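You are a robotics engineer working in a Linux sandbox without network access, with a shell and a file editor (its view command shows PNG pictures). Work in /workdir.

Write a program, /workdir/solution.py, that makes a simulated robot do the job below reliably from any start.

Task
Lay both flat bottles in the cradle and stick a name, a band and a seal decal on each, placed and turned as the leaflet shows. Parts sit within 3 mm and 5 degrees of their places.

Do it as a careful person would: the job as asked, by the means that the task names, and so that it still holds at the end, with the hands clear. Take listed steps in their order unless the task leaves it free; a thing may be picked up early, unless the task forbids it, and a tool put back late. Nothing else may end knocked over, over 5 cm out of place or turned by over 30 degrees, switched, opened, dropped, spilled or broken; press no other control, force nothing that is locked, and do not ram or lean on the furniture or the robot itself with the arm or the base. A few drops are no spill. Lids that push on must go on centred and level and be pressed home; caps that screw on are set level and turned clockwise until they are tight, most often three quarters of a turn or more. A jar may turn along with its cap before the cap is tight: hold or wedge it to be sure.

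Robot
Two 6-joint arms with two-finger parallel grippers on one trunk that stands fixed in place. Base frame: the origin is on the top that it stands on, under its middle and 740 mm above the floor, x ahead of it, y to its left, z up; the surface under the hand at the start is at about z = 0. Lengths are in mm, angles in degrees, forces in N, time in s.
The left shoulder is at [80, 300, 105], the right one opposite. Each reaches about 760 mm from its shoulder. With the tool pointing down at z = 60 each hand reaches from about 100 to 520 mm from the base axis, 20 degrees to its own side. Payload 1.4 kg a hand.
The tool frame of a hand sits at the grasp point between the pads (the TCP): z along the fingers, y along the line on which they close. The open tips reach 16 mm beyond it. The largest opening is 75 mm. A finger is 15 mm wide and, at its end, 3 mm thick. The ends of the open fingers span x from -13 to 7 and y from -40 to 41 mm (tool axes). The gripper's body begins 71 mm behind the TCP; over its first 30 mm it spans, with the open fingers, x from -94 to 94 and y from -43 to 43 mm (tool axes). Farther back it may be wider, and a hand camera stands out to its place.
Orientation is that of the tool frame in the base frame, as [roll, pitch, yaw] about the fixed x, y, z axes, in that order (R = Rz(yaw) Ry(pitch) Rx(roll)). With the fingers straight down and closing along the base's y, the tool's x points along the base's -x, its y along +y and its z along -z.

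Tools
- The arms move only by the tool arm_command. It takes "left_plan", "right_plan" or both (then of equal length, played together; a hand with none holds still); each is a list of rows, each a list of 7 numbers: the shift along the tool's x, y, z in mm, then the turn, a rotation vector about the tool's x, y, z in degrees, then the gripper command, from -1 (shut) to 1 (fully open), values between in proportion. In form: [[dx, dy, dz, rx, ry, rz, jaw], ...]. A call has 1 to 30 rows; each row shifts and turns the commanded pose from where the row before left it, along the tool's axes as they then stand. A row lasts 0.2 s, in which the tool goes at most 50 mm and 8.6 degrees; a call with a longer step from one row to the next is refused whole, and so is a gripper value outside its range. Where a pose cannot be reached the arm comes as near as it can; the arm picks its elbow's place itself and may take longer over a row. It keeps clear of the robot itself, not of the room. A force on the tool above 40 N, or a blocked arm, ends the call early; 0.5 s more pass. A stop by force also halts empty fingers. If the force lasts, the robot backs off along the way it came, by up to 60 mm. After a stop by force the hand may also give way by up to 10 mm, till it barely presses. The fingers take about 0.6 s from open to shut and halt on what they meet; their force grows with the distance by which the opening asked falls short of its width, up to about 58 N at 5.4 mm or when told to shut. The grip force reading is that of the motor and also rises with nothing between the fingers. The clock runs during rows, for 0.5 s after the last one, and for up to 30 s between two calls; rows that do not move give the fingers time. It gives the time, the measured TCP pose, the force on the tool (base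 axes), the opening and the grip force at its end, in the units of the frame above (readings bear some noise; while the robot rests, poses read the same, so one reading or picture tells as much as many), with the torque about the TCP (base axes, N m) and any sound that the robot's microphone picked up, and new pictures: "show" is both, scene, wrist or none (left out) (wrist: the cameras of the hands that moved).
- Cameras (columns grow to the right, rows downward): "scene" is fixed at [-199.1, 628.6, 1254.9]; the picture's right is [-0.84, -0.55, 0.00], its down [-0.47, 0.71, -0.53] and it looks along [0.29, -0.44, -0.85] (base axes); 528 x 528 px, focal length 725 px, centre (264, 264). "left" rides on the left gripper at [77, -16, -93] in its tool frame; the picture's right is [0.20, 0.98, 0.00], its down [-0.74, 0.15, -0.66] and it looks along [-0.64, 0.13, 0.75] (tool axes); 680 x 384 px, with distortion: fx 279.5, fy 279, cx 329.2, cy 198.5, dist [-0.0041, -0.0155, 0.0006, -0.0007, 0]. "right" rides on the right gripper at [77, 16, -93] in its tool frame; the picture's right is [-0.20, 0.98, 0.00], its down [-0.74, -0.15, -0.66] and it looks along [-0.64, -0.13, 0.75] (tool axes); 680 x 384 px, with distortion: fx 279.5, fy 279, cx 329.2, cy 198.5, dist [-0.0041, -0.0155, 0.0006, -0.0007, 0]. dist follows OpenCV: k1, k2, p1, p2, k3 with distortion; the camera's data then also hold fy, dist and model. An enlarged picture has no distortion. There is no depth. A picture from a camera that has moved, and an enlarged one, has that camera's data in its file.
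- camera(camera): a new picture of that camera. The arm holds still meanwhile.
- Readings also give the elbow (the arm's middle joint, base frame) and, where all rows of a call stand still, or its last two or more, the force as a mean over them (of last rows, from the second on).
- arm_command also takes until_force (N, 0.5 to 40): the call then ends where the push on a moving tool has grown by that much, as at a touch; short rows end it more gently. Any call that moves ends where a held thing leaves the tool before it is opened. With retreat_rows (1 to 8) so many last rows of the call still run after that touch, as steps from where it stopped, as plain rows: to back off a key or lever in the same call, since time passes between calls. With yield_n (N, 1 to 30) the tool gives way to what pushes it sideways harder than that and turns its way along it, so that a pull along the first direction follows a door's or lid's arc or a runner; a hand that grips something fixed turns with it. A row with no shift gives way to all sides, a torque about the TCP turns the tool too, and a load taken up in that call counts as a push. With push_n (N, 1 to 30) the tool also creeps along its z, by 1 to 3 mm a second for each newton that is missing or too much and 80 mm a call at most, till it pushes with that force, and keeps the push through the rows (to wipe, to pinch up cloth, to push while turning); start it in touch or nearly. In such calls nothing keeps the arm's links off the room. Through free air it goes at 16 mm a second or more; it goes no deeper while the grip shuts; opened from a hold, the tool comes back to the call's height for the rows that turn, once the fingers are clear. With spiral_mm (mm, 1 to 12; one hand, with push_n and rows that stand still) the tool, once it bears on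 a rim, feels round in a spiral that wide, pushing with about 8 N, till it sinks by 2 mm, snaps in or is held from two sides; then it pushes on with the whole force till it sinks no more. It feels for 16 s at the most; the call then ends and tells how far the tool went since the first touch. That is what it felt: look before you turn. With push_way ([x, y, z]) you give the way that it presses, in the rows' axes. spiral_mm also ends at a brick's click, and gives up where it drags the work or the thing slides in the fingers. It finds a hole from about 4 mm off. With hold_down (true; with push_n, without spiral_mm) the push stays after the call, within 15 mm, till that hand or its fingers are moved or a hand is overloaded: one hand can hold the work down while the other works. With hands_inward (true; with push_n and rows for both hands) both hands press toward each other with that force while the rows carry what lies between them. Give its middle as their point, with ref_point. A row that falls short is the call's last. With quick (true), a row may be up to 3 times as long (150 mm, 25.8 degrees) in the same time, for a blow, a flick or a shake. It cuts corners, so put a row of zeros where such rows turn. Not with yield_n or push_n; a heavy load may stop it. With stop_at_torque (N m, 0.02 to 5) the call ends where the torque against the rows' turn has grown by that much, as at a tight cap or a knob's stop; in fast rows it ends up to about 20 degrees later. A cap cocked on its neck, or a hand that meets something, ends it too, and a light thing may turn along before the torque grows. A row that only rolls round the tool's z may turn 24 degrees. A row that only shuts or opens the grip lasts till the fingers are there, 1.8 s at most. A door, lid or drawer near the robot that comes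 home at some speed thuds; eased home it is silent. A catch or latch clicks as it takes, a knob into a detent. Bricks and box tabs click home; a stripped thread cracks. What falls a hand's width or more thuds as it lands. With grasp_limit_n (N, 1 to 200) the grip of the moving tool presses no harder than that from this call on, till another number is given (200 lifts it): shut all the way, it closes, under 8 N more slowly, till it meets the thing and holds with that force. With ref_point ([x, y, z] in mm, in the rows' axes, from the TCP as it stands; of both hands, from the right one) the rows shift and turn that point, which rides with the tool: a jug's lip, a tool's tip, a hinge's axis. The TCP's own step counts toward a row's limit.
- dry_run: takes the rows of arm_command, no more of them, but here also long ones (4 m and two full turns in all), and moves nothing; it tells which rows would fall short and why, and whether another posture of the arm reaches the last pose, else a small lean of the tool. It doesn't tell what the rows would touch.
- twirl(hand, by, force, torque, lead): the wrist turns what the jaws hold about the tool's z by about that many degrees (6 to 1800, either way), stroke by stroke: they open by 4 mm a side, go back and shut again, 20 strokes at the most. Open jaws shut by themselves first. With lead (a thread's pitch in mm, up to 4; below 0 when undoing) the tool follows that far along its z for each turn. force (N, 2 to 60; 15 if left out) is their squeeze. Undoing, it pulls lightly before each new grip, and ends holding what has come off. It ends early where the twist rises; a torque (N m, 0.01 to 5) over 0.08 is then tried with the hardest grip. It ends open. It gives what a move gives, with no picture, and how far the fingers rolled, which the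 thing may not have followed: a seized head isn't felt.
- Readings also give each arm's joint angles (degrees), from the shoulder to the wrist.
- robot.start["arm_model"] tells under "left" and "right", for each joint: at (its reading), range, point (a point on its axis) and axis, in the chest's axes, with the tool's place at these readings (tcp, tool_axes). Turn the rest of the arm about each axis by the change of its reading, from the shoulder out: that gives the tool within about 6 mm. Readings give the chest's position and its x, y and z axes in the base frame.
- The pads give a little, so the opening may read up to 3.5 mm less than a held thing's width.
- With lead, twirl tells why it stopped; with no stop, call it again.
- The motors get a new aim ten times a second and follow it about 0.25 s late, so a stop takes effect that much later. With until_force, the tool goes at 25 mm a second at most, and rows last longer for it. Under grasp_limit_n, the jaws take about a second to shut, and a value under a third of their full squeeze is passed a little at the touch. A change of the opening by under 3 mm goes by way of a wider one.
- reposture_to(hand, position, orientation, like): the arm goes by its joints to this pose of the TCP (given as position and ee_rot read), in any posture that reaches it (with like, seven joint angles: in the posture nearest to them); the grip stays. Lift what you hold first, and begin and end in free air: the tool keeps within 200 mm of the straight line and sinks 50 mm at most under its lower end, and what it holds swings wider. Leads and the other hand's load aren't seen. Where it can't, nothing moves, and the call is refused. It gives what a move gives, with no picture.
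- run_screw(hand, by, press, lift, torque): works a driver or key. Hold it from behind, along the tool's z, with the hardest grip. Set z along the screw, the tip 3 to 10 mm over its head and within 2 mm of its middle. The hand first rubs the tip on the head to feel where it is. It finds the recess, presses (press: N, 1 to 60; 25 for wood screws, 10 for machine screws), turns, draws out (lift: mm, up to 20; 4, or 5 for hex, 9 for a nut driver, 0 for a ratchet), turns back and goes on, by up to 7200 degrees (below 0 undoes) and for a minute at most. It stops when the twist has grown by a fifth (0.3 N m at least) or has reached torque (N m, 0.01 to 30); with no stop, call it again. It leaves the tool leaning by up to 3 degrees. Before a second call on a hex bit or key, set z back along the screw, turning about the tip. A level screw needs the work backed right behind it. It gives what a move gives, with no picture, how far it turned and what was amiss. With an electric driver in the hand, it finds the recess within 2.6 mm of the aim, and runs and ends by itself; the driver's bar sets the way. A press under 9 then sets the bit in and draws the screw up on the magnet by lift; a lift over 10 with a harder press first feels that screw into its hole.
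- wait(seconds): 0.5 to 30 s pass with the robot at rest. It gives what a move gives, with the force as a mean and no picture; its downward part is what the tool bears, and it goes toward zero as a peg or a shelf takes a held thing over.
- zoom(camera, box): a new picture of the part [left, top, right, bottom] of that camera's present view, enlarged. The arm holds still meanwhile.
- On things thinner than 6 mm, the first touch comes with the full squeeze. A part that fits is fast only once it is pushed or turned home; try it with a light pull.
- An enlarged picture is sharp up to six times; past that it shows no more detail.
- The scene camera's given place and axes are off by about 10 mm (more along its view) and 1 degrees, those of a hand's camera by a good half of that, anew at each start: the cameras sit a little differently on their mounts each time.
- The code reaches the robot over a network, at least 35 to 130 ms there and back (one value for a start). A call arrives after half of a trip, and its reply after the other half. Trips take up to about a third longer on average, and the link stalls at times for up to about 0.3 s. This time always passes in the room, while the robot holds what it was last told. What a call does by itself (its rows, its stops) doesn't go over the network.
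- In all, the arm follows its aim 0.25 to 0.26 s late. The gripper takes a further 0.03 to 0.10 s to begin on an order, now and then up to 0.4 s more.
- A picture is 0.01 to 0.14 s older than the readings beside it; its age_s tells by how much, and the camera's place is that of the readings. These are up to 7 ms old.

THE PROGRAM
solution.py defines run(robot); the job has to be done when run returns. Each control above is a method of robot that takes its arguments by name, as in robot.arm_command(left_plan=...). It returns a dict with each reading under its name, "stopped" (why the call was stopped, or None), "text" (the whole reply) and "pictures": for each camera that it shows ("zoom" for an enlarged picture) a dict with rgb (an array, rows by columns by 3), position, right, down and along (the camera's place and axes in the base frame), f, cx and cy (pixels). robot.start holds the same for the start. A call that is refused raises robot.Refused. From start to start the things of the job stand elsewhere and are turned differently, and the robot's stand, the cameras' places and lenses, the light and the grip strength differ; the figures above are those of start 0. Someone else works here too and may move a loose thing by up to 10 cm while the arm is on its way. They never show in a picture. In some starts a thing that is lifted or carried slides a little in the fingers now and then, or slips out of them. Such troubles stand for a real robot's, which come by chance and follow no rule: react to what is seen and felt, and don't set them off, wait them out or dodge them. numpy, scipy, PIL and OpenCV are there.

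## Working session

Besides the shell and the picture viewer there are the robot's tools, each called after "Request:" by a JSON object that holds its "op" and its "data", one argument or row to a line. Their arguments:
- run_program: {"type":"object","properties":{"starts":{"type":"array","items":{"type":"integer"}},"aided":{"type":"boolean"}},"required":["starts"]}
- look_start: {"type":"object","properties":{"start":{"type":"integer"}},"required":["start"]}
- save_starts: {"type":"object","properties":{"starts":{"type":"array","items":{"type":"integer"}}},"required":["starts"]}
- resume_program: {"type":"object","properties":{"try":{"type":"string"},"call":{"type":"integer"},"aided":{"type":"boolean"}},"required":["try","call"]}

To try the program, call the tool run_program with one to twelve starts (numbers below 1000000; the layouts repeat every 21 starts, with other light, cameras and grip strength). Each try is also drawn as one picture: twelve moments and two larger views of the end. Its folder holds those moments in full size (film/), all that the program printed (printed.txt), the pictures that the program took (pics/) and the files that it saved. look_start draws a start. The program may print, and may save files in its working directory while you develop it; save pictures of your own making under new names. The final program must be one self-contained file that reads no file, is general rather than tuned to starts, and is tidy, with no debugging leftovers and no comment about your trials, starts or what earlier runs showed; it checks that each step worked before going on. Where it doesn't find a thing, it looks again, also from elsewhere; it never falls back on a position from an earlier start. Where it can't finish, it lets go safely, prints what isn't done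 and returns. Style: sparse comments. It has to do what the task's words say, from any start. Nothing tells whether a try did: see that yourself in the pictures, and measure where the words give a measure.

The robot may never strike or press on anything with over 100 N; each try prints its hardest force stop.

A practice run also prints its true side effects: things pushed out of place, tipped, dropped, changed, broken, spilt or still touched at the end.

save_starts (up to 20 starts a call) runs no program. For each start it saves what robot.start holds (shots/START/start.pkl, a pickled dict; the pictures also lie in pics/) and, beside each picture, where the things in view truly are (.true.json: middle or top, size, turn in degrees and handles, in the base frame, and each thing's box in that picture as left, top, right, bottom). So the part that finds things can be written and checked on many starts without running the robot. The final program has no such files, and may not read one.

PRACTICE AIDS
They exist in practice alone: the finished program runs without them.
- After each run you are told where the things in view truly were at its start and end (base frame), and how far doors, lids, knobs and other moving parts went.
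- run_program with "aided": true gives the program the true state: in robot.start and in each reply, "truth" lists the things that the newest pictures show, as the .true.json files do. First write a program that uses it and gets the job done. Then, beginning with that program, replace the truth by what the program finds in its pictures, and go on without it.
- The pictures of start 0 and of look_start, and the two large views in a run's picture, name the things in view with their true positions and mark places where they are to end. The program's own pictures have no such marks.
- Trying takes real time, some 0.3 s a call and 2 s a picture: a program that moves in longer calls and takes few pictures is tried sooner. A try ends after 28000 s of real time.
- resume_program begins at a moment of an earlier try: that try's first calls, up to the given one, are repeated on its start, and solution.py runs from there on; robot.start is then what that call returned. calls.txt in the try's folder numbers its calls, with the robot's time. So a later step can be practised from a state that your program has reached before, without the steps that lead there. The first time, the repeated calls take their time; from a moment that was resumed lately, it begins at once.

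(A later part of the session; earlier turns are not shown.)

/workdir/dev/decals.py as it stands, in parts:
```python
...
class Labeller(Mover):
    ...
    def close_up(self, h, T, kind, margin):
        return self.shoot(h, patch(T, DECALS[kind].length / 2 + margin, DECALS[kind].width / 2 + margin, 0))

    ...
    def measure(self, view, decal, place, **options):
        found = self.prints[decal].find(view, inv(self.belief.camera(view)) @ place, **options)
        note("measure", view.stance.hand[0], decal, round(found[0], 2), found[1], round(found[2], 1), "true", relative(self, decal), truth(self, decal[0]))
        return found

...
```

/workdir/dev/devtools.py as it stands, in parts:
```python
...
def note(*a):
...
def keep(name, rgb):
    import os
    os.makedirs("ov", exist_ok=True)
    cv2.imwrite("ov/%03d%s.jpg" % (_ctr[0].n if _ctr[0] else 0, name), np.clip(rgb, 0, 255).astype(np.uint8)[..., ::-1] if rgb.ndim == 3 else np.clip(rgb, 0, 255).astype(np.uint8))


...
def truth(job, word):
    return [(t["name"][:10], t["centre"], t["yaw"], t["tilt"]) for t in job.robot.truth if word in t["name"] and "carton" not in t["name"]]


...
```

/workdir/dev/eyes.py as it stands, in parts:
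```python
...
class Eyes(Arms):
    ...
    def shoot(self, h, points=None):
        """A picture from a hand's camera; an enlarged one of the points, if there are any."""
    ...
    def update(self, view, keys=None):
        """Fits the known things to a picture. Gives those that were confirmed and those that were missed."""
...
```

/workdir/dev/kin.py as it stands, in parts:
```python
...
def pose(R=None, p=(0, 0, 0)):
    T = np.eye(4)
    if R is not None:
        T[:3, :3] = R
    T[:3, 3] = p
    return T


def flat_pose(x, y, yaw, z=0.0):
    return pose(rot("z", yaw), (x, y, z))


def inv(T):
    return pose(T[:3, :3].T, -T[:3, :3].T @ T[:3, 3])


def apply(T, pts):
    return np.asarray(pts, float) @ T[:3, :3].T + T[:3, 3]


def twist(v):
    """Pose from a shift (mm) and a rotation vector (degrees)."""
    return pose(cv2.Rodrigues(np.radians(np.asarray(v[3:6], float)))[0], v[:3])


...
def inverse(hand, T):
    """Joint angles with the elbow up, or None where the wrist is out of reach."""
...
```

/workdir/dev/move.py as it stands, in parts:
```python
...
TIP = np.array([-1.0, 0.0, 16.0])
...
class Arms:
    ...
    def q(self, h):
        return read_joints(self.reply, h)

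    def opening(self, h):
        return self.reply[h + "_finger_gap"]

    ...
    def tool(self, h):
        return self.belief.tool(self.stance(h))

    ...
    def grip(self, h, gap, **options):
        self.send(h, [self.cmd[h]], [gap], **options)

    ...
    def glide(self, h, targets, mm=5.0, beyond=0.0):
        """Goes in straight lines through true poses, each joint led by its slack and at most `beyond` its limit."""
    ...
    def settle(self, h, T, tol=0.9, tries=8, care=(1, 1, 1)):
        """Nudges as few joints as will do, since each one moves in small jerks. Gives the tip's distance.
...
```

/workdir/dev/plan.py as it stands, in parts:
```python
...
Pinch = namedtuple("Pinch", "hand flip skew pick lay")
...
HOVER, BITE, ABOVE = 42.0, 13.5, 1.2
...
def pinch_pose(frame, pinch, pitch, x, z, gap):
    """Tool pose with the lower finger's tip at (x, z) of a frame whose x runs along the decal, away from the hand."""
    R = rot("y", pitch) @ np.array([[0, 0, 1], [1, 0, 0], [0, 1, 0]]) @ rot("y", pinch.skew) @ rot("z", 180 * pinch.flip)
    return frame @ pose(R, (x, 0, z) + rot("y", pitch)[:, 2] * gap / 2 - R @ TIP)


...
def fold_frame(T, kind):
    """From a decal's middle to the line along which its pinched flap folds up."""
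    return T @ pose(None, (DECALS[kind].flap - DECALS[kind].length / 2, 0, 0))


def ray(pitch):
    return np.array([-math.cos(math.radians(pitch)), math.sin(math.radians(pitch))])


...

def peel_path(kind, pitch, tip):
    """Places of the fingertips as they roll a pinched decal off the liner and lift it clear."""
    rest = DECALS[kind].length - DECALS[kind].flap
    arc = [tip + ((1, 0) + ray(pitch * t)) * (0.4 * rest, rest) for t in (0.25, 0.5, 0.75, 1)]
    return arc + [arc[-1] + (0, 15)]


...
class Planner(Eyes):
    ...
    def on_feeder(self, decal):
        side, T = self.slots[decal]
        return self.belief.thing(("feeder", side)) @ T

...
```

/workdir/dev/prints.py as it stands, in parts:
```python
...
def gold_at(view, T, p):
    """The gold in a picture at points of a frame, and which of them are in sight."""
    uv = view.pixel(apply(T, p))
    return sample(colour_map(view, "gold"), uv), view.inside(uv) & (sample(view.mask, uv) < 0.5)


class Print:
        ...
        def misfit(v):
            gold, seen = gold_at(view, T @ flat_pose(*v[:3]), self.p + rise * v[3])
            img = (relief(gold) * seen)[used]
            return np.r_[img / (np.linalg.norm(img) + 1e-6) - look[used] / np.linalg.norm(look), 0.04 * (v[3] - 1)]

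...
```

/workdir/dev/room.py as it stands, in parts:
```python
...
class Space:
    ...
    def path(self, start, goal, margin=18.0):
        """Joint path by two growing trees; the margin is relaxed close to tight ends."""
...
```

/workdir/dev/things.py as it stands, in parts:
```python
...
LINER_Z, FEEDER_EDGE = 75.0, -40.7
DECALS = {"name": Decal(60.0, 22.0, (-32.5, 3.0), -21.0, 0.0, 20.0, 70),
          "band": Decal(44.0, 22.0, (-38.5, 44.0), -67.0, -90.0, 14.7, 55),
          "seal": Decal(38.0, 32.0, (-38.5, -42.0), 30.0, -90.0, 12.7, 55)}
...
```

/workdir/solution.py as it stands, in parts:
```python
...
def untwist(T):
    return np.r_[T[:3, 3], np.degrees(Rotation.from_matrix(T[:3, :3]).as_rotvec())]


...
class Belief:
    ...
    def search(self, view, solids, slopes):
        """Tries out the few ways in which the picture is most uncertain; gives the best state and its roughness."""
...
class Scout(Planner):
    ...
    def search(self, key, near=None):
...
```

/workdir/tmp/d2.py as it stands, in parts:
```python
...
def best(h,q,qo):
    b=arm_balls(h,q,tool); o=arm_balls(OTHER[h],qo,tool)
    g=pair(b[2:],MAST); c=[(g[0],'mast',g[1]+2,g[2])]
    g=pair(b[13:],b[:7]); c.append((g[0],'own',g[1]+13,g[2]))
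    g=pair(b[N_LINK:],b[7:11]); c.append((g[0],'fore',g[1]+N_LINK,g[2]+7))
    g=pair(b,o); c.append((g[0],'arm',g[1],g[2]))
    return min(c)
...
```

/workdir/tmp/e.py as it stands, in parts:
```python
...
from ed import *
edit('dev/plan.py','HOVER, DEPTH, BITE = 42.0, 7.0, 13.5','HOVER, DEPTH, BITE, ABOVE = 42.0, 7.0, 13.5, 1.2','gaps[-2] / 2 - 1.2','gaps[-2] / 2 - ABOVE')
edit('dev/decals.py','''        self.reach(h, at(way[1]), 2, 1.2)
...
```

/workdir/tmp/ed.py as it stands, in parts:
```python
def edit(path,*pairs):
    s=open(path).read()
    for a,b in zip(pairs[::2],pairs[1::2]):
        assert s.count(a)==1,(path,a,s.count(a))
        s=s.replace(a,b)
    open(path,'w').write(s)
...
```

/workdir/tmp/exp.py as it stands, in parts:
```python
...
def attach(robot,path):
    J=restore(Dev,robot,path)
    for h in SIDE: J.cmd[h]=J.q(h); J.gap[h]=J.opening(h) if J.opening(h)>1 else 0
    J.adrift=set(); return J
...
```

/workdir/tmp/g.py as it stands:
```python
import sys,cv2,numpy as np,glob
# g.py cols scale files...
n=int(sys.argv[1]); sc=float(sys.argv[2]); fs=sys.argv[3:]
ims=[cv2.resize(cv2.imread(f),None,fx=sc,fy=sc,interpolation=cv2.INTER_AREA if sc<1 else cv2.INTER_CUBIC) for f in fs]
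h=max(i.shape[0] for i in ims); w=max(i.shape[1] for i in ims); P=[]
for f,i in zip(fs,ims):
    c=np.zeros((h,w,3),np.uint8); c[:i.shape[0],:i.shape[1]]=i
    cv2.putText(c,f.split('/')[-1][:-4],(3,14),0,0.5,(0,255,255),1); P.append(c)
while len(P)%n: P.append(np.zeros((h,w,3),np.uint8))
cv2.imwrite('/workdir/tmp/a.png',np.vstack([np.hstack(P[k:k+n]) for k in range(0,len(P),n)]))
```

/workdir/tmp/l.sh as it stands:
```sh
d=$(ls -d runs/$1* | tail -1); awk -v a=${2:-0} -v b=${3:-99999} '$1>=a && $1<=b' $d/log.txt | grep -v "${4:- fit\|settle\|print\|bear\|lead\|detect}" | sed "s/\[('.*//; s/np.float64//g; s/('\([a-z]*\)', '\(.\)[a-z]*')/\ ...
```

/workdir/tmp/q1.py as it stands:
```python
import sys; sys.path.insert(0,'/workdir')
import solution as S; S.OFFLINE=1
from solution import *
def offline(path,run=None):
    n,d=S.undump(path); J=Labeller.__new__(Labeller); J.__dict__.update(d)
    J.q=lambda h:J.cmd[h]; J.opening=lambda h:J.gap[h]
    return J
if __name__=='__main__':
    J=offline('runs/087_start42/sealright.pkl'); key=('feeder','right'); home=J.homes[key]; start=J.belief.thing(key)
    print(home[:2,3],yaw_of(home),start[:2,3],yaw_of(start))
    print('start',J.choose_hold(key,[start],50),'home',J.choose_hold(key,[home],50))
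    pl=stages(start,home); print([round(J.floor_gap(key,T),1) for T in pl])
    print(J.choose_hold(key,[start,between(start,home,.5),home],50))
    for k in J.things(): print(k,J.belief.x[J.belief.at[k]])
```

```bash
cd /workdir && sed -n '503,511p' runs/135_start120/args.txt | cut -c1-420; grep -n "def restore" -A14 dev/devtools.py; grep -n "def truth" -A10 dev/devtools.py; cat go.sh
cat > tmp/exp0.py <<'E'
def run(robot):
    J=attach(robot,'/workdir/runs/135_start120/bandleft.pkl'); decal=('band','left'); h='left'
    J.slots[decal]=('right',flat_pose(-37.5,3,0,LINER_Z+0.3))
    F=fold_frame(J.on_feeder(decal),'band')
    def look(tag):
        v=J.shoot(h,apply(J.tool(h),[TIP+(i,j,k) for i in (-30,30) for j in (-25,25) for k in (-15,30)])); keep('spy_'+tag,v.rgb)
        t=truth(J,'band'); p=J.tool(h)[:3,3]; t=min(t,key=lambda x:np.linalg.norm(np.array(x[1])-p)) if t else None
        note(tag,t and (apply(inv(F),np.array(t[1])).round(1),t[2],t[3]),'gap',J.opening(h),'tip',apply(inv(F)@J.tool(h),TIP).round(1))
    def jaw(gap,**o):
        J.reply=J.robot.arm_command(left_plan=[[0,0,0,0,0,0,gap/37.5-1]],**o)
    look('ready')
    jaw(0,grasp_limit_n=6); look('shut6')
    jaw(0,grasp_limit_n=200); look('shut')
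E
sh go.sh
```

```text
(503, 'arm_command', {'left_plan': [[-3.6, 3.3, 2.0, -0.74, -0.51, -0.52, -0.64], [1.5, 2.4, 1.9, -0.18, 0.08, 0.04, -0.64], [0.5, 1.0, 1.3, -0.07, 0.05, -0.17, -0.64], [0.0, 0.0, -0.0, 0.0, -0.0, 0.0, -0.64]]})
(504, 'arm_command', {'left_plan': [[3.2, -3.9, -2.5, 1.1, 0.69, 0.49, -0.64], [-0.0, -0.0, -0.0, 0.0, 0.0, 0.0, -0.64]]})
(505, 'arm_command', {'left_plan': [[-1.7, 5.2, -2.6, -0.65, -0.44, -0.46, -0.64], [-0.9, -1.9, 3.4, 0.23, 0.15, 0.65, -0.64], [-0.6, 2.1, -0.9, -0.25, -0.16, -0.01, -0.64], [2.7, 0.8, 0.5, 0.29, 0.36, -0.02, -0.64], [-0.1, 2.4, -2.1, -0.11, -0.08, -0.08, -0.64], [0.0, 0.0, -0.0, -0.0, -0.0, 0.0, -0.64]]})
(506, 'arm_command', {'left_plan': [[0.3, 4.4, -0.9, -1.53, 0.46, -0.75, -0.64], [-0.0, 0.0, 0.0, 0.0, -0.0, 0.0, -0.64]]})
(507, 'arm_command', {'left_plan': [[0.4, 0.9, -0.1, -0.29, 0.18, -0.09, -0.64], [-0.0, 0.0, -0.0, 0.0, -0.0, 0.0, -0.64]]})
(508, 'arm_command', {'left_plan': [[-0.1, 0.7, -0.4, -0.29, 0.16, -0.03, -0.64], [0.0, -0.0, -0.0, -0.0, -0.0, 0.0, -0.64]]})
(509, 'arm_command', {'left_plan': [[0.0, 0.0, 0.0, 0.0, 0.0, 0.0, -1.0]], 'grasp_limit_n': 6})
(510, 'arm_command', {'left_plan': [[0.0, 0.0, 0.0, 0.0, 0.0, 0.0, -1.0]], 'grasp_limit_n': 200})
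(511, 'arm_command', {'left_plan': [[0.2, 0.8, -2.8, 1.32, -0.75, 0.47, -1.0], [-0.0, -2.3, 2.3, 1.1, -0.14, 0.48, -1.0], [0.1, 2.7, -2.8, -0.09, -0.06, -0.06, -1.0], [-0.0, 1.2, -1.1, 0.07, 0.04, 0.05, -1.0], [-0.1, 2.0, -1.7, -0.01, -0.0, -0.01, -1.0], [-0.1, 1.9, -1.7, -0.02, -0.01, -0.01, -1.0], [1.6, 2.6, -0.6, 0.0, 0.12, 0.02, -1.0], [-0.6, 1.6, -1.3, 0.07, -0.14, -0.01, -1.0], [0.4, 2.8, -3.2, -0.1, -0.07, -0.
102:def restore(cls, robot, path):
103-    n, d = undump(path)
104-    job = cls.__new__(cls)
105-    job.__dict__.update(d)
106-    job.robot, job.reply = Counter(robot, n), robot.start
107-    return job
108-
109-
110-def truth(job, word):
111-    return [(t["name"][:10], t["centre"], t["yaw"], t["tilt"]) for t in job.robot.truth if word in t["name"] and "carton" not in t["name"]]
112-
113-
114-def relative(job, decal):
115-    """True offset of a decal from its place on the bottle, in the decal's axes."""
116-    T = job.robot.truth
110:def truth(job, word):
111-    return [(t["name"][:10], t["centre"], t["yaw"], t["tilt"]) for t in job.robot.truth if word in t["name"] and "carton" not in t["name"]]
112-
113-
114-def relative(job, decal):
115-    """True offset of a decal from its place on the bottle, in the decal's axes."""
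116-    T = job.robot.truth
117-    b = [t for t in T if "bottle" in t["name"]]
118-    d = [t for t in T if decal[0] in t["name"] and "carton" not in t["name"]]
119-    if not b or not d:
120-        return None
cd /workdir; sed 's/^def run(/def run0(/' tmp/exp0.py | cat tmp/common.py - > tmp/exp.py
cat >> tmp/exp.py <<'F'
def run(robot):
    import traceback
    try: run0(robot)
    except Exception as e:
        print('EXC',repr(e)[:200],[(f.name,f.lineno) for f in traceback.extract_tb(e.__traceback__)][-4:])
F
sh mk.sh; python -c "import solution"
```

Request:
{"op": "resume_program", "data": {
  "try": "135_start120",
  "call": 508,
  "aided": true
}}

```text
start 120: the program ran to its end; ended at 937 s after 5 calls; force stops 0; side effects: none; picture: runs/136_start120/film.png
truly, at the start (base frame, mm): flat red bottle middle [211.0, 353.0, 17.0], turned -115.0 degrees; band decal middle [122.0, 204.0, 75.0], turned 30.0 degrees; name decal middle [147.0, 171.0, 75.0], turned -60.0 degrees; blue seal decal middle [164.0, 129.0, 75.0], turned 30.0 degrees; flat red bottle middle [288.0, -381.0, 17.0], turned -120.0 degrees; band decal middle [292.0, -177.0, 75.0], turned -5.0 degrees; name decal middle [294.0, -218.0, 75.0], turned -95.0 degrees; green seal decal middle [284.0, -262.0, 75.0], turned -5.0 degrees; decal feeder middle [326.0, -224.0, 38.0], turned -95.0 degrees; name decal carton middle [560.0, -390.0, 35.0], turned -87.0 degrees; decal feeder middle [177.0, 184.0, 38.0], turned -60.0 degrees; decal squeegee middle [315.0, -60.0, 30.0], turned -90.0 degrees; leaflet middle [496.0, -4.0, 133.0], turned -91.0 degrees; seal decal carton middle [550.0, -565.0, 35.0], turned -95.0 degrees
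truly, at the end (base frame, mm): flat red bottle middle [167.0, 8.0, 43.0], turned -90.0 degrees; band decal middle [288.0, -259.0, 75.0], turned -34.0 degrees; blue seal decal middle [164.0, 129.0, 75.0], turned 30.0 degrees; flat red bottle middle [167.0, -128.0, 43.0], turned -90.0 degrees; band decal middle [298.0, -218.0, 75.0], turned -35.0 degrees; name decal middle [146.0, -128.0, 60.0], turned -90.0 degrees; decal feeder middle [304.0, -276.0, 38.0], turned -125.0 degrees; decal squeegee middle [315.0, -60.0, 30.0], turned -90.0 degrees; leaflet middle [496.0, -4.0, 133.0], turned -91.0 degrees; name decal carton middle [560.0, -390.0, 35.0], turned -87.0 degrees; seal decal carton middle [550.0, -565.0, 35.0], turned -95.0 degrees; decal feeder middle [177.0, 184.0, 38.0], turned -60.0 degrees
```

```bash
cd /workdir; cat runs/136_start120/log.txt | cut -c1-200; ls runs/136_start120/ov; python tmp/g.py 2 1 runs/136_start120/ov/*spy*
```

```text
579 ready (array([ 9.3, -0.4,  4.7]), -34.0, 38) gap 14.1 tip [-0.4  0.2  4.2]
580 TEXT stops so far: 3
581 shut6 (array([21.1,  1.9, -0.3]), -34.0, 0) gap 0.0 tip [-0.3  0.7  5.7]
582 TEXT stops so far: 3
583 shut (array([21.1,  1.9, -0.3]), -34.0, 0) gap 0.0 tip [-0.2  0.8  5.7]
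579spy_ready.jpg
581spy_shut6.jpg
583spy_shut.jpg
```

View /workdir/tmp/a.png

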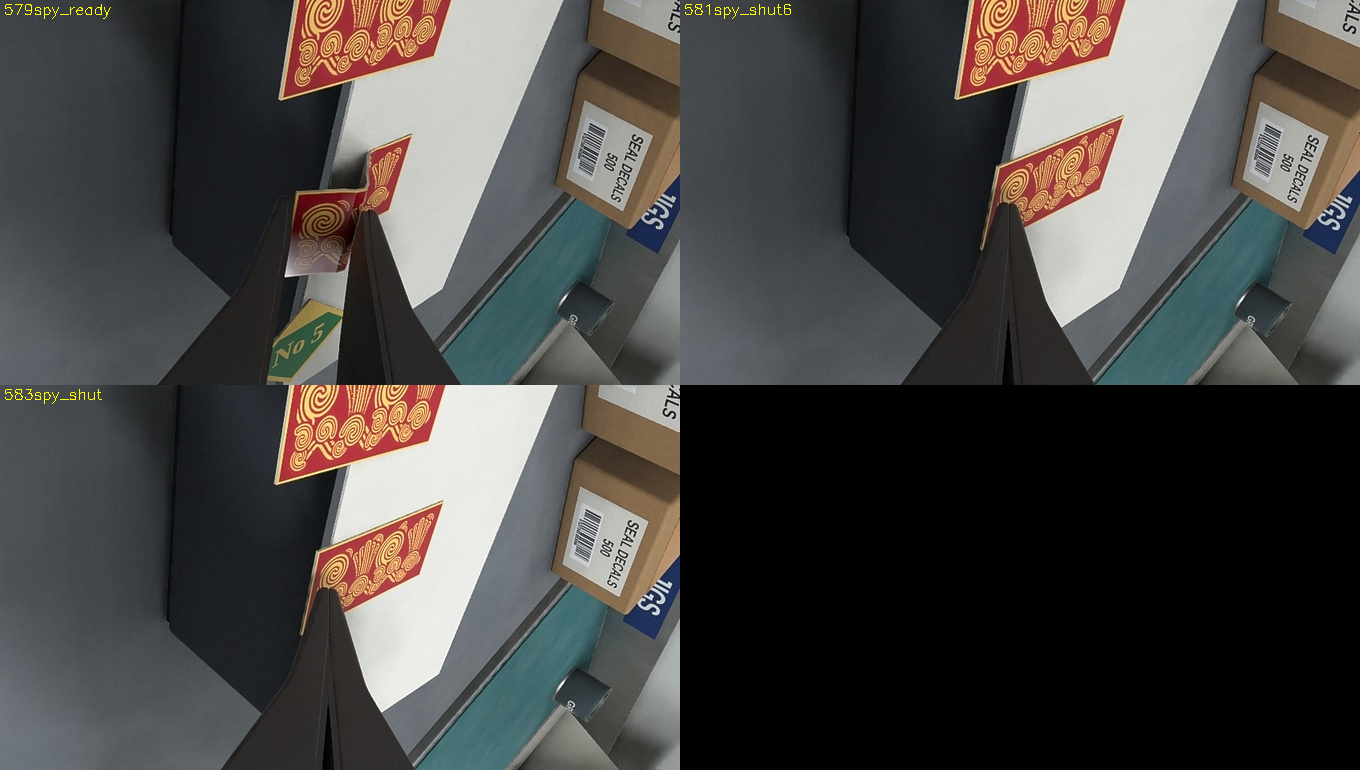

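```bash
cd /workdir && cat dev/prints.py; sed -n 1,100p dev/devtools.py; cat mk.sh
```

```text
# ---------------------------------------------------------------- finding a decal by its gold print

FINE = 3.0  # cells to the mm


def cells(a, b):
    x, y = np.meshgrid(np.arange(-round(a * FINE), round(a * FINE) + 1), np.arange(-round(b * FINE), round(b * FINE) + 1))
    return np.dstack([x, y, 0 * x]) / FINE


def within(kind, p, margin):
    a, b = DECALS[kind].length / 2, DECALS[kind].width / 2
    x, y = np.abs(p[..., 0]), np.abs(p[..., 1])
    return (x * b + y * a - a * b) / math.hypot(a, b) < margin if kind == "seal" else np.maximum(x - a, y - b) < margin


def relief(img):
    return cv2.GaussianBlur(img, (0, 0), 0.35 * FINE) - cv2.GaussianBlur(img, (0, 0), 1.8 * FINE)


def gold_at(view, T, p):
    """The gold in a picture at points of a frame, and which of them are in sight."""
    uv = view.pixel(apply(T, p))
    return sample(colour_map(view, "gold"), uv), view.inside(uv) & (sample(view.mask, uv) < 0.5)


class Print:
    """A decal's look, taken from a picture in which its pose T is known."""

    def __init__(self, kind, view, T):
        self.kind, self.p = kind, cells(DECALS[kind].length / 2 + 3, DECALS[kind].width / 2 + 3)
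        gold, seen = gold_at(view, T, self.p)
        inside = within(kind, self.p, 0.2)
        self.look = relief(gold * inside)
        self.quality = float(self.look[within(kind, self.p, -1)].std() * seen[inside].all())
        keep("print", 128 + 4 * self.look)

    def find(self, view, T, reach=9.0, held=False):
        """How well the print is seen near the pose T, its (x, y, turn) there, and the height of a held one's fold.

        Of a held decal the far third lies flat, the middle third rises to the fold, and the flap doesn't count."""
        d = DECALS[self.kind]
        used = within(self.kind, self.p, 2) & (self.p[..., 0] > (1.5 - d.flap / 2 if held else -99))
        rise = np.clip(0.5 - self.p[..., :1] / d.flap, 0, 1.2) * (0, 0, held)
        field = cells(self.p[-1, -1, 0] + reach, self.p[-1, -1, 1] + reach)
        look, best = (self.look * used).astype(np.float32), (0.0, np.zeros(4))
        for turn in 2.4 * np.arange(-int(min(reach, 20) * 0.7), min(reach, 20) * 0.7):
            gold, seen = gold_at(view, T @ flat_pose(0, 0, turn), field)
            img = relief(gold) * seen
            power = cv2.matchTemplate(img * img, used.astype(np.float32), cv2.TM_CCORR) + 0.5 * used.sum()
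            score = cv2.matchTemplate(img, look, cv2.TM_CCORR) / np.sqrt(power * (look ** 2).sum())
            j, i = np.unravel_index(np.argmax(score), score.shape)
            if score[j, i] > best[0]:
                shift = rot("z", turn)[:2, :2] @ (np.array([i, j]) / FINE - reach)
                best = float(score[j, i]), np.r_[shift, turn, 1.0]

        def misfit(v):
            gold, seen = gold_at(view, T @ flat_pose(*v[:3]), self.p + rise * v[3])
            img = (relief(gold) * seen)[used]
            return np.r_[img / (np.linalg.norm(img) + 1e-6) - look[used] / np.linalg.norm(look), 0.04 * (v[3] - 1)]

        if best[0] < 0.25:
            return best[0], np.zeros(3), 0.0
        v = best[1]
        for _ in range(8):
            J = np.array([(misfit(v + e) - misfit(v - e)) / 0.3 for e in 0.15 * np.eye(4)]).T
            v = v - np.clip(1.5 * np.linalg.lstsq(J, misfit(v), rcond=None)[0], -1, 1)
            v[3] = max(v[3], -0.3)
        keep("match", np.vstack([128 + 4 * relief(gold_at(view, T @ flat_pose(*v[:3]), self.p + rise * v[3])[0]), 128 + 4 * look]))
        return float(1 - (misfit(v)[:-1] ** 2).sum() / 2), v[:3], float(v[3])


_log = []
_ctr = [None]


def note(*a):
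    if __name__ == "builtins" or globals().get("OFFLINE"):
        return print(*a)
    with open("log.txt", "a") as f:
        print(_ctr[0].n if _ctr[0] else "", *a, file=f)
    if str(a[0]).startswith("TROUBLE"):
        print(_ctr[0].n if _ctr[0] else "", *a)


def overlay(E, v, reach=3):
    B = E.belief
    im = v.rgb[..., ::-1].copy()
    for s, p, n, uv in B.contours(v, [s for k in E.things(v.stance.hand) for s in E.solids(k)], B.x):
        off, st = find_edges(colour_map(v, s.colour), uv, n, reach, s.least)
        for u, o, t in zip(uv, off, st):
            cv2.circle(im, tuple((u * 16).round().astype(int)), 14, (0, 255, 0) if t > 0 and abs(o) < 1.1 else (0, 255, 255) if t > 0 else (255, 0, 255), -1, cv2.LINE_AA, 4)
    return im


def keep(name, rgb):
    import os
    os.makedirs("ov", exist_ok=True)
    cv2.imwrite("ov/%03d%s.jpg" % (_ctr[0].n if _ctr[0] else 0, name), np.clip(rgb, 0, 255).astype(np.uint8)[..., ::-1] if rgb.ndim == 3 else np.clip(rgb, 0, 255).astype(np.uint8))


def _update(self, view, keys=None, _f=Eyes.update):
    out = _f(self, view, keys)
    if _ctr[0]:
        keep("", overlay(self, view)[..., ::-1])
    return out


Eyes.update = _update


def dump(name, obj):
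    import pickle

    class P(pickle.Pickler):
        def persistent_id(self, o):
            return o.__name__ if isinstance(o, type) and o in (Belief, View, Stance, globals().get("Pinch"), globals().get("Grasp"), globals().get("Print"), globals().get("Hold"), globals().get("Push")) else None
    with open(name + ".pkl", "wb") as f:
        P(f).dump(obj)


def undump(path):
    import pickle

    class U(pickle.Unpickler):
        def persistent_load(self, n):
            return globals()[n]
    out = U(open(path, "rb")).load()
    if isinstance(out[1], dict) and ("left", "backlash") not in out[1]["belief"].at:
        for h in SIDE:
            out[1]["belief"].set((h, "backlash"), (0.01, 0.22, 0.01, 0.12, 0.12, 0.01))
    return out


class Counter:
    def __init__(self, robot, n=0):
        self._r, self.n, self.truth = robot, n, {}
        _ctr[0] = self

    def __getattr__(self, k):
        a = getattr(self._r, k)
        if k in ("start", "Refused"):
            return a

        def f(**kw):
            self.n += 1
            with open("args.txt", "a") as out:
                print(repr((self.n, k, kw)), file=out)
            r = a(**kw)
            self.truth = r.get("truth") or self.truth
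            for line in r.get("text", "").split("\n"):
                if k in ("arm_command", "reposture_to") and line.strip() and not re.match(r"t:|left_|right_|chest |(left|right) joints allow", line):
                    note("TEXT", line[:200])
            return r
        return f


def checkpoint(job, name):
    job.reply = job.robot.wait(seconds=0.5)
    d = {k: v for k, v in job.__dict__.items() if k not in ("robot", "reply")}
    dump(name, (job.robot.n, d))
    note("CHECKPOINT", name, job.robot.n, "t", job.reply["t"])


def snapshot(job, name, *extra):
    if NOSNAP:
        return
    d = {k: v for k, v in job.__dict__.items() if k not in ("robot", "reply")}
    dump("%s_%d" % (name, job.robot.n), (job.robot.n, dict(d, extra=extra)))

cd /workdir; for f in kin room cam edge things prints belief move eyes plan scout bottles feeders decals $EXTRA devtools; do cat dev/$f.py; done > solution.py; cat tmp/exp.py >> solution.py; python -m pyflakes solution.py 2>/dev/null | head
```

```bash
cd /workdir && grep -l "spy ready" runs/*/log.txt | tr '\n' ' '; echo; grep -c "spy ready" $(grep -l "spy ready" runs/1[0-9]*/log.txt) | tr '\n' ' '; grep -h "TROUBLE.*\(seen on\|no longer\)" runs/1[0-3]*/log.txt /dev/null -H | cut -c1-120 | awk -F: '!s[$1]++'
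```

```text
runs/044_start4/log.txt runs/045_start4/log.txt runs/046_start12/log.txt runs/046_start17/log.txt runs/046_start4/log.txt runs/054_start4/log.txt runs/056_start4/log.txt runs/088_start56/log.txt 
0 runs/101_start72/log.txt:342 TROUBLE ('band', 'left') the decal is no longer on its feeder
runs/108_start78/log.txt:398 TROUBLE ('band', 'right') the decal is no longer on its feeder
runs/108_start95/log.txt:364 TROUBLE ('name', 'left') the decal can't be seen on the bottle
runs/124_start36/log.txt:562 TROUBLE ('seal', 'left') the decal can't be seen on the bottle
```

```bash
cd /workdir && cat > tmp/q25.py <<'E'
import re,glob,numpy as np,collections
rows=[]
for f in sorted(glob.glob('runs/1[0-3]*/log.txt')):
    cur=None
    for l in open(f):
        m=re.match(r"(\d+) \('(\w+)', '(\w+)'\) .*Pinch\(hand='(\w+)', flip=(\d), skew=(-?\d+), pick=(\d+), lay=(\d+)\)",l)
        if m: cur=dict(f=f[5:-8],n=int(m[1]),kind=m[2],side=m[3],h=m[4],flip=int(m[5]),skew=int(m[6]),pick=int(m[7]),lay=int(m[8]),st=0); rows.append(cur); continue
        if not cur: continue
        m=re.match(r"\d+ stand \[ *(\S+) +(\S+) *\] (\S+)",l)
        if m: cur.update(tip=(float(m[1]),float(m[2])),stand=float(m[3]),st=1); continue
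        m=re.match(r"\d+ measure \w \S+ \S+ (\S+) \[ *(\S+) +(\S+) +(\S+) *\] (\S+)",l)
        if m and cur['st']==1: cur['st']=2; cur['left']=float(m[1]); continue
        if m and cur['st']==2 and float(m[1])>0.55 and 'x' not in cur: cur['x']=float(m[2]); cur['y']=float(m[3]); cur['t']=float(m[4])
        if 'TROUBLE' in l and 'x' not in cur: cur.setdefault('tr',l.split(') ')[-1].strip()[:40])
R=[r for r in rows if r['st']>=1]
print(len(R),len([r for r in R if 'x' in r]))
g=collections.defaultdict(list)
for r in R:
    if 'x' in r and 'tr' not in r: g[r['kind'],r['pick']].append(r['x'])
for k in sorted(g): a=np.array(g[k]); print(k,len(a),np.percentile(a,[0,25,50,75,100]).round(1))
for r in R:
    if r.get('x',9)>3.2 or 'tr' in r: print({k:(round(v,1) if isinstance(v,float) else v) for k,v in r.items() if k not in('st','left','y','t')}.values())
E
python tmp/q25.py | sed 's/dict_values//'
```

```text
275 275
('band', 30) 4 [-1.2 -1.2 -0.8  0.   1.6]
('band', 35) 10 [-1.3 -0.6 -0.2  0.4  3.7]
('band', 40) 33 [-3.4 -1.2 -0.6  0.2  2.9]
('band', 45) 9 [-1.6 -0.3  0.3  0.6  2.2]
('band', 50) 30 [-6.1 -0.6  0.   0.9  4.7]
('band', 55) 6 [-0.7 -0.3  0.4  1.3  2. ]
('name', 35) 1 [-0.2 -0.2 -0.2 -0.2 -0.2]
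('name', 40) 31 [-2.4 -0.8 -0.2  0.3  2.2]
('name', 45) 5 [-0.4  0.2  0.3  0.9  2.1]
('name', 50) 37 [-5.9 -0.4  0.2  0.9  2.8]
('name', 55) 8 [-2.4 -0.3  0.3  1.   1.9]
('name', 60) 2 [0.2 0.3 0.3 0.4 0.4]
('seal', 30) 10 [-0.6 -0.1  0.5  1.7 11.1]
('seal', 35) 13 [-0.4  0.2  0.4  1.   2.6]
('seal', 40) 12 [-0.9 -0.4  0.2  0.6  1.7]
('seal', 45) 14 [-1.9 -0.4  0.1  0.6  1.2]
('seal', 50) 40 [-2.2 -0.2  0.7  1.5  5.7]
(['101_start66', 588, 'seal', 'left', 'left', 1, 0, 50, 50, (-1.3, 7.75), 6.8, 4.2])
(['101_start70', 467, 'band', 'right', 'left', 1, -15, 50, 50, (-0.87, 6.81), 5.8, 4.7])
(['101_start72', 357, 'band', 'right', 'left', 1, 0, 35, 55, (-4.25, 5.05), 6.4, 3.7])
(['101_start72', 485, 'seal', 'left', 'left', 0, 0, 50, 45, (-7.12, 2.47), 6.5, "the decal doesn't come off", 0.0])
(['101_start80', 653, 'seal', 'right', 'left', 0, 0, 50, 50, (-2.2, 4.72), 5.0, 5.7])
(['108_start78', 365, 'band', 'right', 'left', 0, 0, 40, 60, (-2.09, 10.03), 8.0, 'a pose is out of reach', -0.1])
(['108_start95', 314, 'name', 'left', 'left', 0, 0, 50, 65, (-3.58, 11.53), 11.1, "the decal can't be seen on the bottle", 0.3])
(['108_start97', 672, 'seal', 'right', 'left', 0, 0, 50, 50, (-0.9, 4.97), 4.4, 'the decal stayed on the feeder', 1.1])
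(['124_start36', 511, 'seal', 'left', 'right', 1, 0, 45, 90, (-1.57, 7.3), 6.3, "the decal can't be seen on the bottle", 0.4])
(['124_start46', 252, 'name', 'left', 'left', 0, 0, 40, 60, (-7.41, 7.97), 10.8, 'the decal stayed on the feeder', 15.3])
(['135_start108', 638, 'seal', 'left', 'left', 1, 0, 40, 50, (-3.3, 3.3), 4.6, 'the decal stayed on the feeder', 0.9])
(['135_start120', 387, 'band', 'left', 'right', 1, 30, 45, 45, (-4.4, 5.83), 7.2, "the decal couldn't be held down", 0.5])
(['135_start120', 486, 'band', 'left', 'left', 0, 0, 45, 50, (-1.09, 5.23), 4.5, 'the decal stayed on the feeder', 10.1])
(['135_start120', 517, 'band', 'left', 'left', 1, -15, 45, 55, (-1.52, 6.46), 5.6, 'the decal stayed on the feeder', 12.9])
(['135_start120', 722, 'seal', 'left', 'left', 1, 0, 30, 50, (-2.99, 2.47), 3.8, 11.1])
```

```bash
cd /workdir && rm -rf dev_bak8 && cp -r dev dev_bak8 && cat tmp/ed.py && cat > tmp/e1.py <<'E'
import sys; sys.path.insert(0,'/workdir/tmp')
from ed import *
edit('dev/prints.py',
'''        rise = np.clip(0.5 - self.p[..., :1] / d.flap, 0, 1.2) * (0, 0, held)
''','''        rise = np.clip(0.5 - self.p[..., :1] / d.flap, 0, 1.2) * held
''',
'''            gold, seen = gold_at(view, T @ flat_pose(*v[:3]), self.p + rise * v[3])
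''','''            gold, seen = gold_at(view, T @ flat_pose(*v[:3]), self.p + rise * np.insert(raised_fold(self.kind, v[3]), 1, 0))
''',
'''        v = best[1]
''','''        v = best[1]
        if held:
            v[3] = min(np.arange(0, 0.8 * d.flap, 0.7), key=lambda height: (misfit(np.r_[v[:3], height])[:-1] ** 2).sum())
''',
'''0.04 * (v[3] - 1)]''','''0.04 * min(v[3] - 1, 3)]''',
'''self.p + rise * v[3])[0])''','''self.p + rise * np.insert(raised_fold(self.kind, v[3]), 1, 0))[0])''',
'''def relief(img):''','''def raised_fold(kind, height):
    """How far a decal's fold moves, along it and up, as the middle third lifts it to a height."""
    third = DECALS[kind].flap
    return np.array([third - math.sqrt(max(third ** 2 - height ** 2, 0)), height])


def relief(img):''')
edit('dev/plan.py',
'''def peel_path(''','''def mended_scoop(kind, pitch, gap, tip, shove, height):
    """How deep the flap's end truly lies on the lower finger, and that fingertip's right place for the last bite.

    The scoop may have shoved the decal along, or buckled it; a buckled one is drawn straight."""
    flap, thirds = DECALS[kind].flap, 1 + (height > 3.5)
    off = tip - raised_fold(kind, height) - (shove, 0)
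    depth = math.sqrt(max((off @ ray(pitch)) ** 2 - off @ off + flap ** 2, 0)) - off @ ray(pitch)
    raised = max(pitch - math.degrees(math.asin((gap / 2 - ABOVE) / flap / thirds)), 8)
    return depth, (shove + flap * (thirds - 1), 0) + thirds * flap * ray(raised) - depth * ray(pitch)


def peel_path(''')
E
python tmp/e1.py
cat > tmp/exp0.py <<'E'
def run(robot):
    J=attach(robot,'/workdir/runs/135_start120/bandleft.pkl'); decal=('band','left'); h='left'; kind='band'
    J.cmd[h]=J.q(h)+np.tanh(0*J.q(h)); J.gap[h]=13.5
    import ast
    sys_rows=[ast.literal_eval(l) for l in open('/workdir/runs/135_start120/args.txt')][490:508]
    r=sys_rows[0][2]; T=pose(Rotation.from_euler('xyz',r['orientation'],degrees=True).as_matrix(),r['position'])
    for n,k,a in sys_rows[1:]:
        for row in a.get('left_plan',[]): T=T@twist(np.array(row[:6]))
    J.cmd[h]=inverse(h,T); note('lag',J.cmd[h]-J.q(h))
    J.slots[decal]=('right',flat_pose(-37.5,3,0,LINER_Z+0.3)); pinch=Pinch('left',0,0,45,50); pitch=45
    J.update(J.shoot(h))
    F=fold_frame(J.on_feeder(decal),'band')
    def look(tag):
        v=J.shoot(h,apply(J.tool(h),[TIP+(i,j,k) for i in (-30,30) for j in (-25,25) for k in (-15,30)])); keep('spy_'+tag,v.rgb)
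        t=truth(J,'band'); p=J.tool(h)[:3,3]; t=min(t,key=lambda x:np.linalg.norm(np.array(x[1])-p)) if t else None
        note(tag,t and (apply(inv(F),np.array(t[1])).round(1),t[2],t[3]),'gap',J.opening(h),'tip',apply(inv(F)@J.tool(h),TIP).round(1))
    def at(tip):
        return pinch_pose(F, pinch, pitch, *tip, J.gap[h])
    place=J.on_feeder(decal)
    score,off,height=J.measure(J.close_up(h,place,kind,10),decal,place,held=True,reach=7)
    lower=apply(inv(F)@J.tool(h),TIP)[[0,2]]-ray(pitch)[::-1]*(1,-1)*J.gap[h]/2
    depth,tip=mended_scoop(kind,pitch,J.gap[h],lower,off[0],height); note('mend',lower,depth,tip)
    J.glide(h,[at(tip)],2); J.settle(h,at(tip),1.1,8,(0.4,1,0.5))
    look('ready')
    J.grip(h,0,grasp_limit_n=6); look('shut6')
    J.grip(h,0,grasp_limit_n=200)
    tip = apply(inv(F) @ J.tool(h), TIP)[[0, 2]]
    J.glide(h,[at(t) for t in peel_path(kind,pitch,tip)],3,beyond=5); look('peeled')
E
sh go.sh
```

```text
def edit(path,*pairs):
    s=open(path).read()
    for a,b in zip(pairs[::2],pairs[1::2]):
        assert s.count(a)==1,(path,a,s.count(a))
        s=s.replace(a,b)
    open(path,'w').write(s)
def between(path,a,b,new):
    s=open(path).read(); i=s.index(a); j=s.index(b,i) if b else len(s)
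    open(path,'w').write(s[:i]+new+s[j:])
```

Request:
{"op": "resume_program", "data": {
  "try": "135_start120",
  "call": 508,
  "aided": true
}}

```text
start 120: the program ran to its end; ended at 945 s after 10 calls; force stops 0; side effects: dc band is still touched; picture: runs/137_start120/film.png
truly, at the start (base frame, mm): flat red bottle middle [211.0, 353.0, 17.0], turned -115.0 degrees; band decal middle [122.0, 204.0, 75.0], turned 30.0 degrees; name decal middle [147.0, 171.0, 75.0], turned -60.0 degrees; blue seal decal middle [164.0, 129.0, 75.0], turned 30.0 degrees; flat red bottle middle [288.0, -381.0, 17.0], turned -120.0 degrees; band decal middle [292.0, -177.0, 75.0], turned -5.0 degrees; name decal middle [294.0, -218.0, 75.0], turned -95.0 degrees; green seal decal middle [284.0, -262.0, 75.0], turned -5.0 degrees; decal feeder middle [326.0, -224.0, 38.0], turned -95.0 degrees; name decal carton middle [560.0, -390.0, 35.0], turned -87.0 degrees; decal feeder middle [177.0, 184.0, 38.0], turned -60.0 degrees; decal squeegee middle [315.0, -60.0, 30.0], turned -90.0 degrees; leaflet middle [496.0, -4.0, 133.0], turned -91.0 degrees; seal decal carton middle [550.0, -565.0, 35.0], turned -95.0 degrees
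truly, at the end (base frame, mm): flat red bottle middle [167.0, 8.0, 43.0], turned -90.0 degrees; band decal middle [284.0, -259.0, 119.0], turned -35.0 degrees; blue seal decal middle [164.0, 129.0, 75.0], turned 30.0 degrees; flat red bottle middle [167.0, -128.0, 43.0], turned -90.0 degrees; band decal middle [298.0, -218.0, 75.0], turned -35.0 degrees; name decal middle [146.0, -128.0, 60.0], turned -90.0 degrees; green seal decal middle [249.0, -288.0, 75.0], turned -35.0 degrees; decal feeder middle [304.0, -276.0, 38.0], turned -125.0 degrees; decal squeegee middle [315.0, -60.0, 30.0], turned -90.0 degrees; leaflet middle [496.0, -4.0, 133.0], turned -91.0 degrees; name decal carton middle [560.0, -390.0, 35.0], turned -87.0 degrees; seal decal carton middle [550.0, -565.0, 35.0], turned -95.0 degrees
```

```bash
cd /workdir; d=$(ls -d runs/137*); cat $d/log.txt | grep -v "stops so" | cut -c1-130; python tmp/g.py 2 1 $d/ov/*spy* $d/ov/*match*
```

```text
578 lag [-0.15  0.52 -0.67 -0.15  0.75 -0.23]
579   fit {('feeder', 'right'): [154, 195, 0.83]} 1.5
580 measure l ('band', 'left') 0.46 [ 0.87 -0.32  1.47] 7.6 true None [('band decal', [277.0, -254.0, 80.0], -34.0, 38), ('band de
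580 mend [-5.67 -0.89] 8.173520146427817 [-2.99 10.71]
581     try [ 0.2  2.7  0.4 -0.1  0.1 -0.1]
582     try [ 0.1  0.2  0.6  0.1  0.4 -0.1]
582   settle 1 [ 0.1  0.2  0.6  0.1  0.4 -0.1]
583 ready (array([10. ,  0.2,  7.7]), -34.0, 56) gap 14.1 tip [ 0.7 -0.3 16.2]
585 shut6 (array([17.3,  0.4, 11.7]), -34.0, 32) gap 0.0 tip [ 3.7 -0.2 21.4]
588 peeled (array([17.8, -0.4, 43.7]), -35.0, 45) gap 0.0 tip [ 7.  -1.  57.1]
```

View /workdir/tmp/a.png

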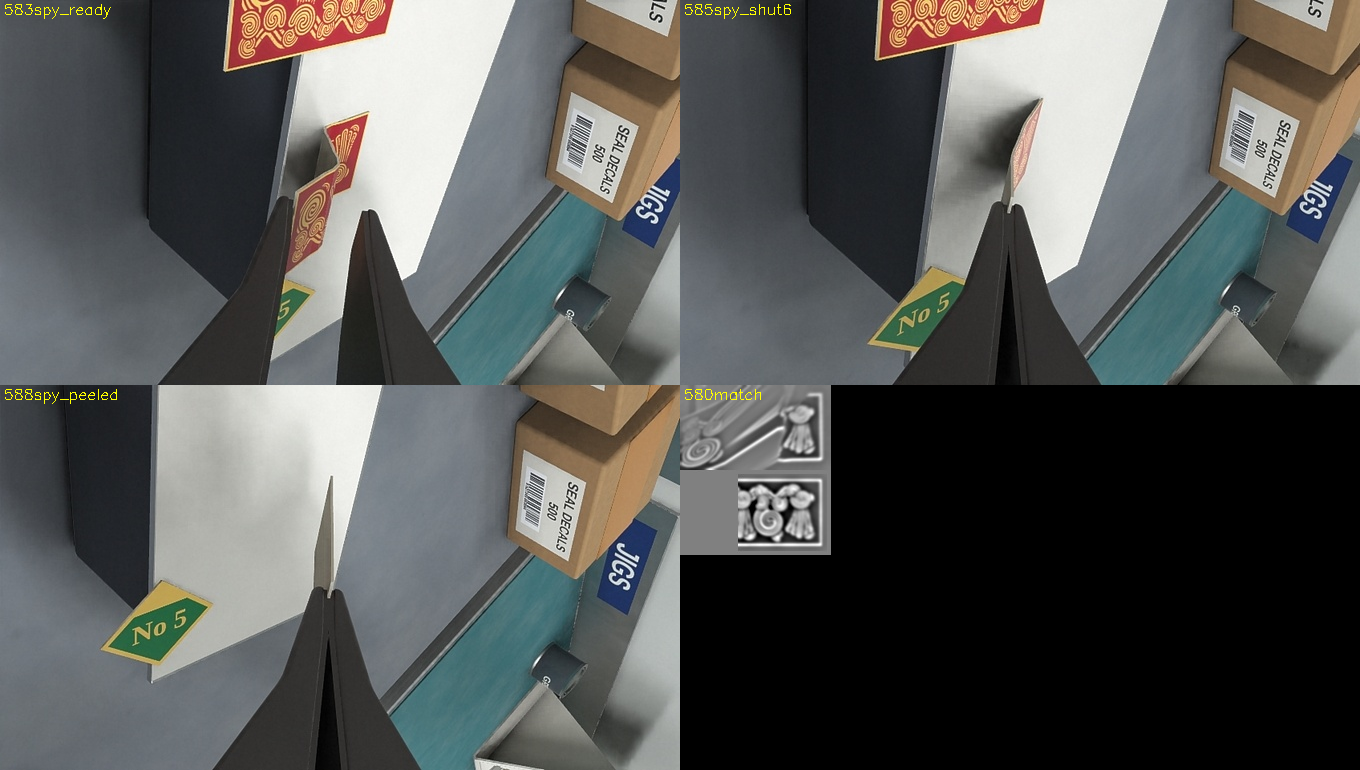

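```bash
cd /workdir && cat tmp/q24.py | head -30; sh tmp/l.sh 135_start120 467 476 'xxx\|stops so far' | cut -c1-110; python - <<'E'
import ast,sys,re
sys.path.insert(0,'/workdir')
import solution as S, numpy as np
from solution import *
import glob
out=[]
for d in glob.glob('runs/135_*'):
    A={n:(k,a) for n,k,a in map(ast.literal_eval,open(d+'/args.txt'))}
    L=open(d+'/log.txt').read()
    for m in re.finditer(r'^(\d+)   bear (.*)$',L,re.M):
        n=int(m[1]); a=A[n][1]; rows=a.get('left_plan') or a.get('right_plan')
        if not rows: continue
        T=np.eye(4)
        for r in rows: T=T@twist(np.array(r[:6]))
        v=untwist(T); out.append((round(np.linalg.norm(v[:3]),1),round(np.linalg.norm(v[3:]),1),d[-3:],n,bool(re.search(r'^%d stopped'%n,L,re.M)),m[2][:22]))
out.sort(reverse=True)
for o in out[:14]: print(o)
print(len(out),np.percentile([o[0] for o in out],[50,90]),np.percentile([o[1] for o in out],[50,90,100]))
E
```

```text
import sys,time; sys.path.insert(0,'/workdir/tmp')
from q1 import *
def track(path):
    T={}
    for l in open(path):
        n,k,kw=eval(l)
        if k=='reposture_to': T[kw['hand']]=pose(Rotation.from_euler('xyz',kw['orientation'],degrees=True).as_matrix(),kw['position'])
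        if k=='arm_command':
            for h in SIDE:
                if h in T:
                    for i,r in enumerate(kw.get(h+'_plan',[])):
                        T[h]=T[h]@twist(np.array(r[:6]))
                        if len(T)==2: yield n,i,h,{g:inverse(g,T[g]) for g in T}
if __name__=='__main__':
  J=offline('runs/124_start36/nameright.pkl')
  for n,i,h,q in track('runs/133_start36/args.txt'):
    if n==480 and i%2==0:
        out=[]
        for true in (0,1):
            b={g:J.true_body(g,q[g],0) if true else arm_balls(g,q[g],hand_balls(g,0)) for g in q}
            d=np.linalg.norm(b['right'][:,None,:3]-b['left'][None,:,:3],axis=2)-b['right'][:,3:]-b['left'][:,3]
            a,c=np.unravel_index(d.argmin(),d.shape); out+=[a,c,d.min().round()]
        print(i,q['right'].round(),out,ball_gaps(b['right'][2:],MAST).min().round(),b['right'][a].round(),b['left'][c].round())
  print(q['left'])
467 try [ 0.4 -0.7 -0.7 -0. -0.2 -0.2]
467 settle 0 [ 0.4 -0.7 -0.7 -0. -0.2 -0.2]
467 pin 1 ((30.612097465993813), (48, 90, 300, (8.58790253400619), 43.71825467284391, 0.0))
472 fit {feeder-r: [102, 138, 0.85]} 1.2
473 try [-1.2 -0.7 0.5 -0.1 0.2 -0. ]
474 try [ 0.3 0.1 0.4 0.1 0.1 -0.1]
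474 settle 1 [ 0.3 0.1 0.4 0.1 0.1 -0.1]
476 bear [-0.9, 0.8, 9.8] [ 1. 5.2 -7.9 1.7 -0.3 0.3]
476 let go [-5.27 4.07] 8.1 41 9 [-8.45 0.88] [[-8.5, 0.9], [-8.5, 0.9], [-8.5, 0.9], [-18.7, 0.9]]
(np.float64(112.4), np.float64(18.0), '112', 429, False, '[0.7, 0.5, 12.1] [-1.3')
(np.float64(100.5), np.float64(16.4), '120', 433, True, '[-0.1, -0.9, 0.0] [ 4.')
(np.float64(98.9), np.float64(16.5), '120', 437, True, '[0.9, -0.8, -0.5] [ 1.')
(np.float64(97.9), np.float64(16.4), '120', 441, True, '[0.5, -0.1, 0.1] [ 3.7')
(np.float64(97.8), np.float64(16.8), '120', 476, False, '[-0.9, 0.8, 9.8] [ 1. ')
(np.float64(61.7), np.float64(13.4), '112', 488, False, '[-0.7, -0.3, 11.7] [ 0')
(np.float64(59.3), np.float64(11.1), '116', 754, False, '[-0.7, 0.7, 14.4] [-3.')
(np.float64(58.7), np.float64(11.8), '115', 326, False, '[0.4, 0.0, 12.5] [-1.2')
(np.float64(57.8), np.float64(11.0), '116', 757, False, '[0.0, -0.5, 14.7] [-2.')
(np.float64(57.5), np.float64(11.1), '116', 748, False, '[0.2, 1.1, 13.4] [-3.3')
(np.float64(56.0), np.float64(11.4), '117', 498, False, '[-0.5, 2.4, 13.0] [ 1.')
(np.float64(55.5), np.float64(10.8), '108', 429, False, '[0.4, -0.5, 12.8] [ 1.')
(np.float64(55.5), np.float64(10.4), '121', 584, False, '[-0.8, 0.3, 14.2] [-3.')
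(np.float64(54.8), np.float64(10.0), '123', 636, False, '[0.0, -1.0, 13.9] [-2.')
502 [23.1  43.49] [ 3.9   8.99 18.  ]
```

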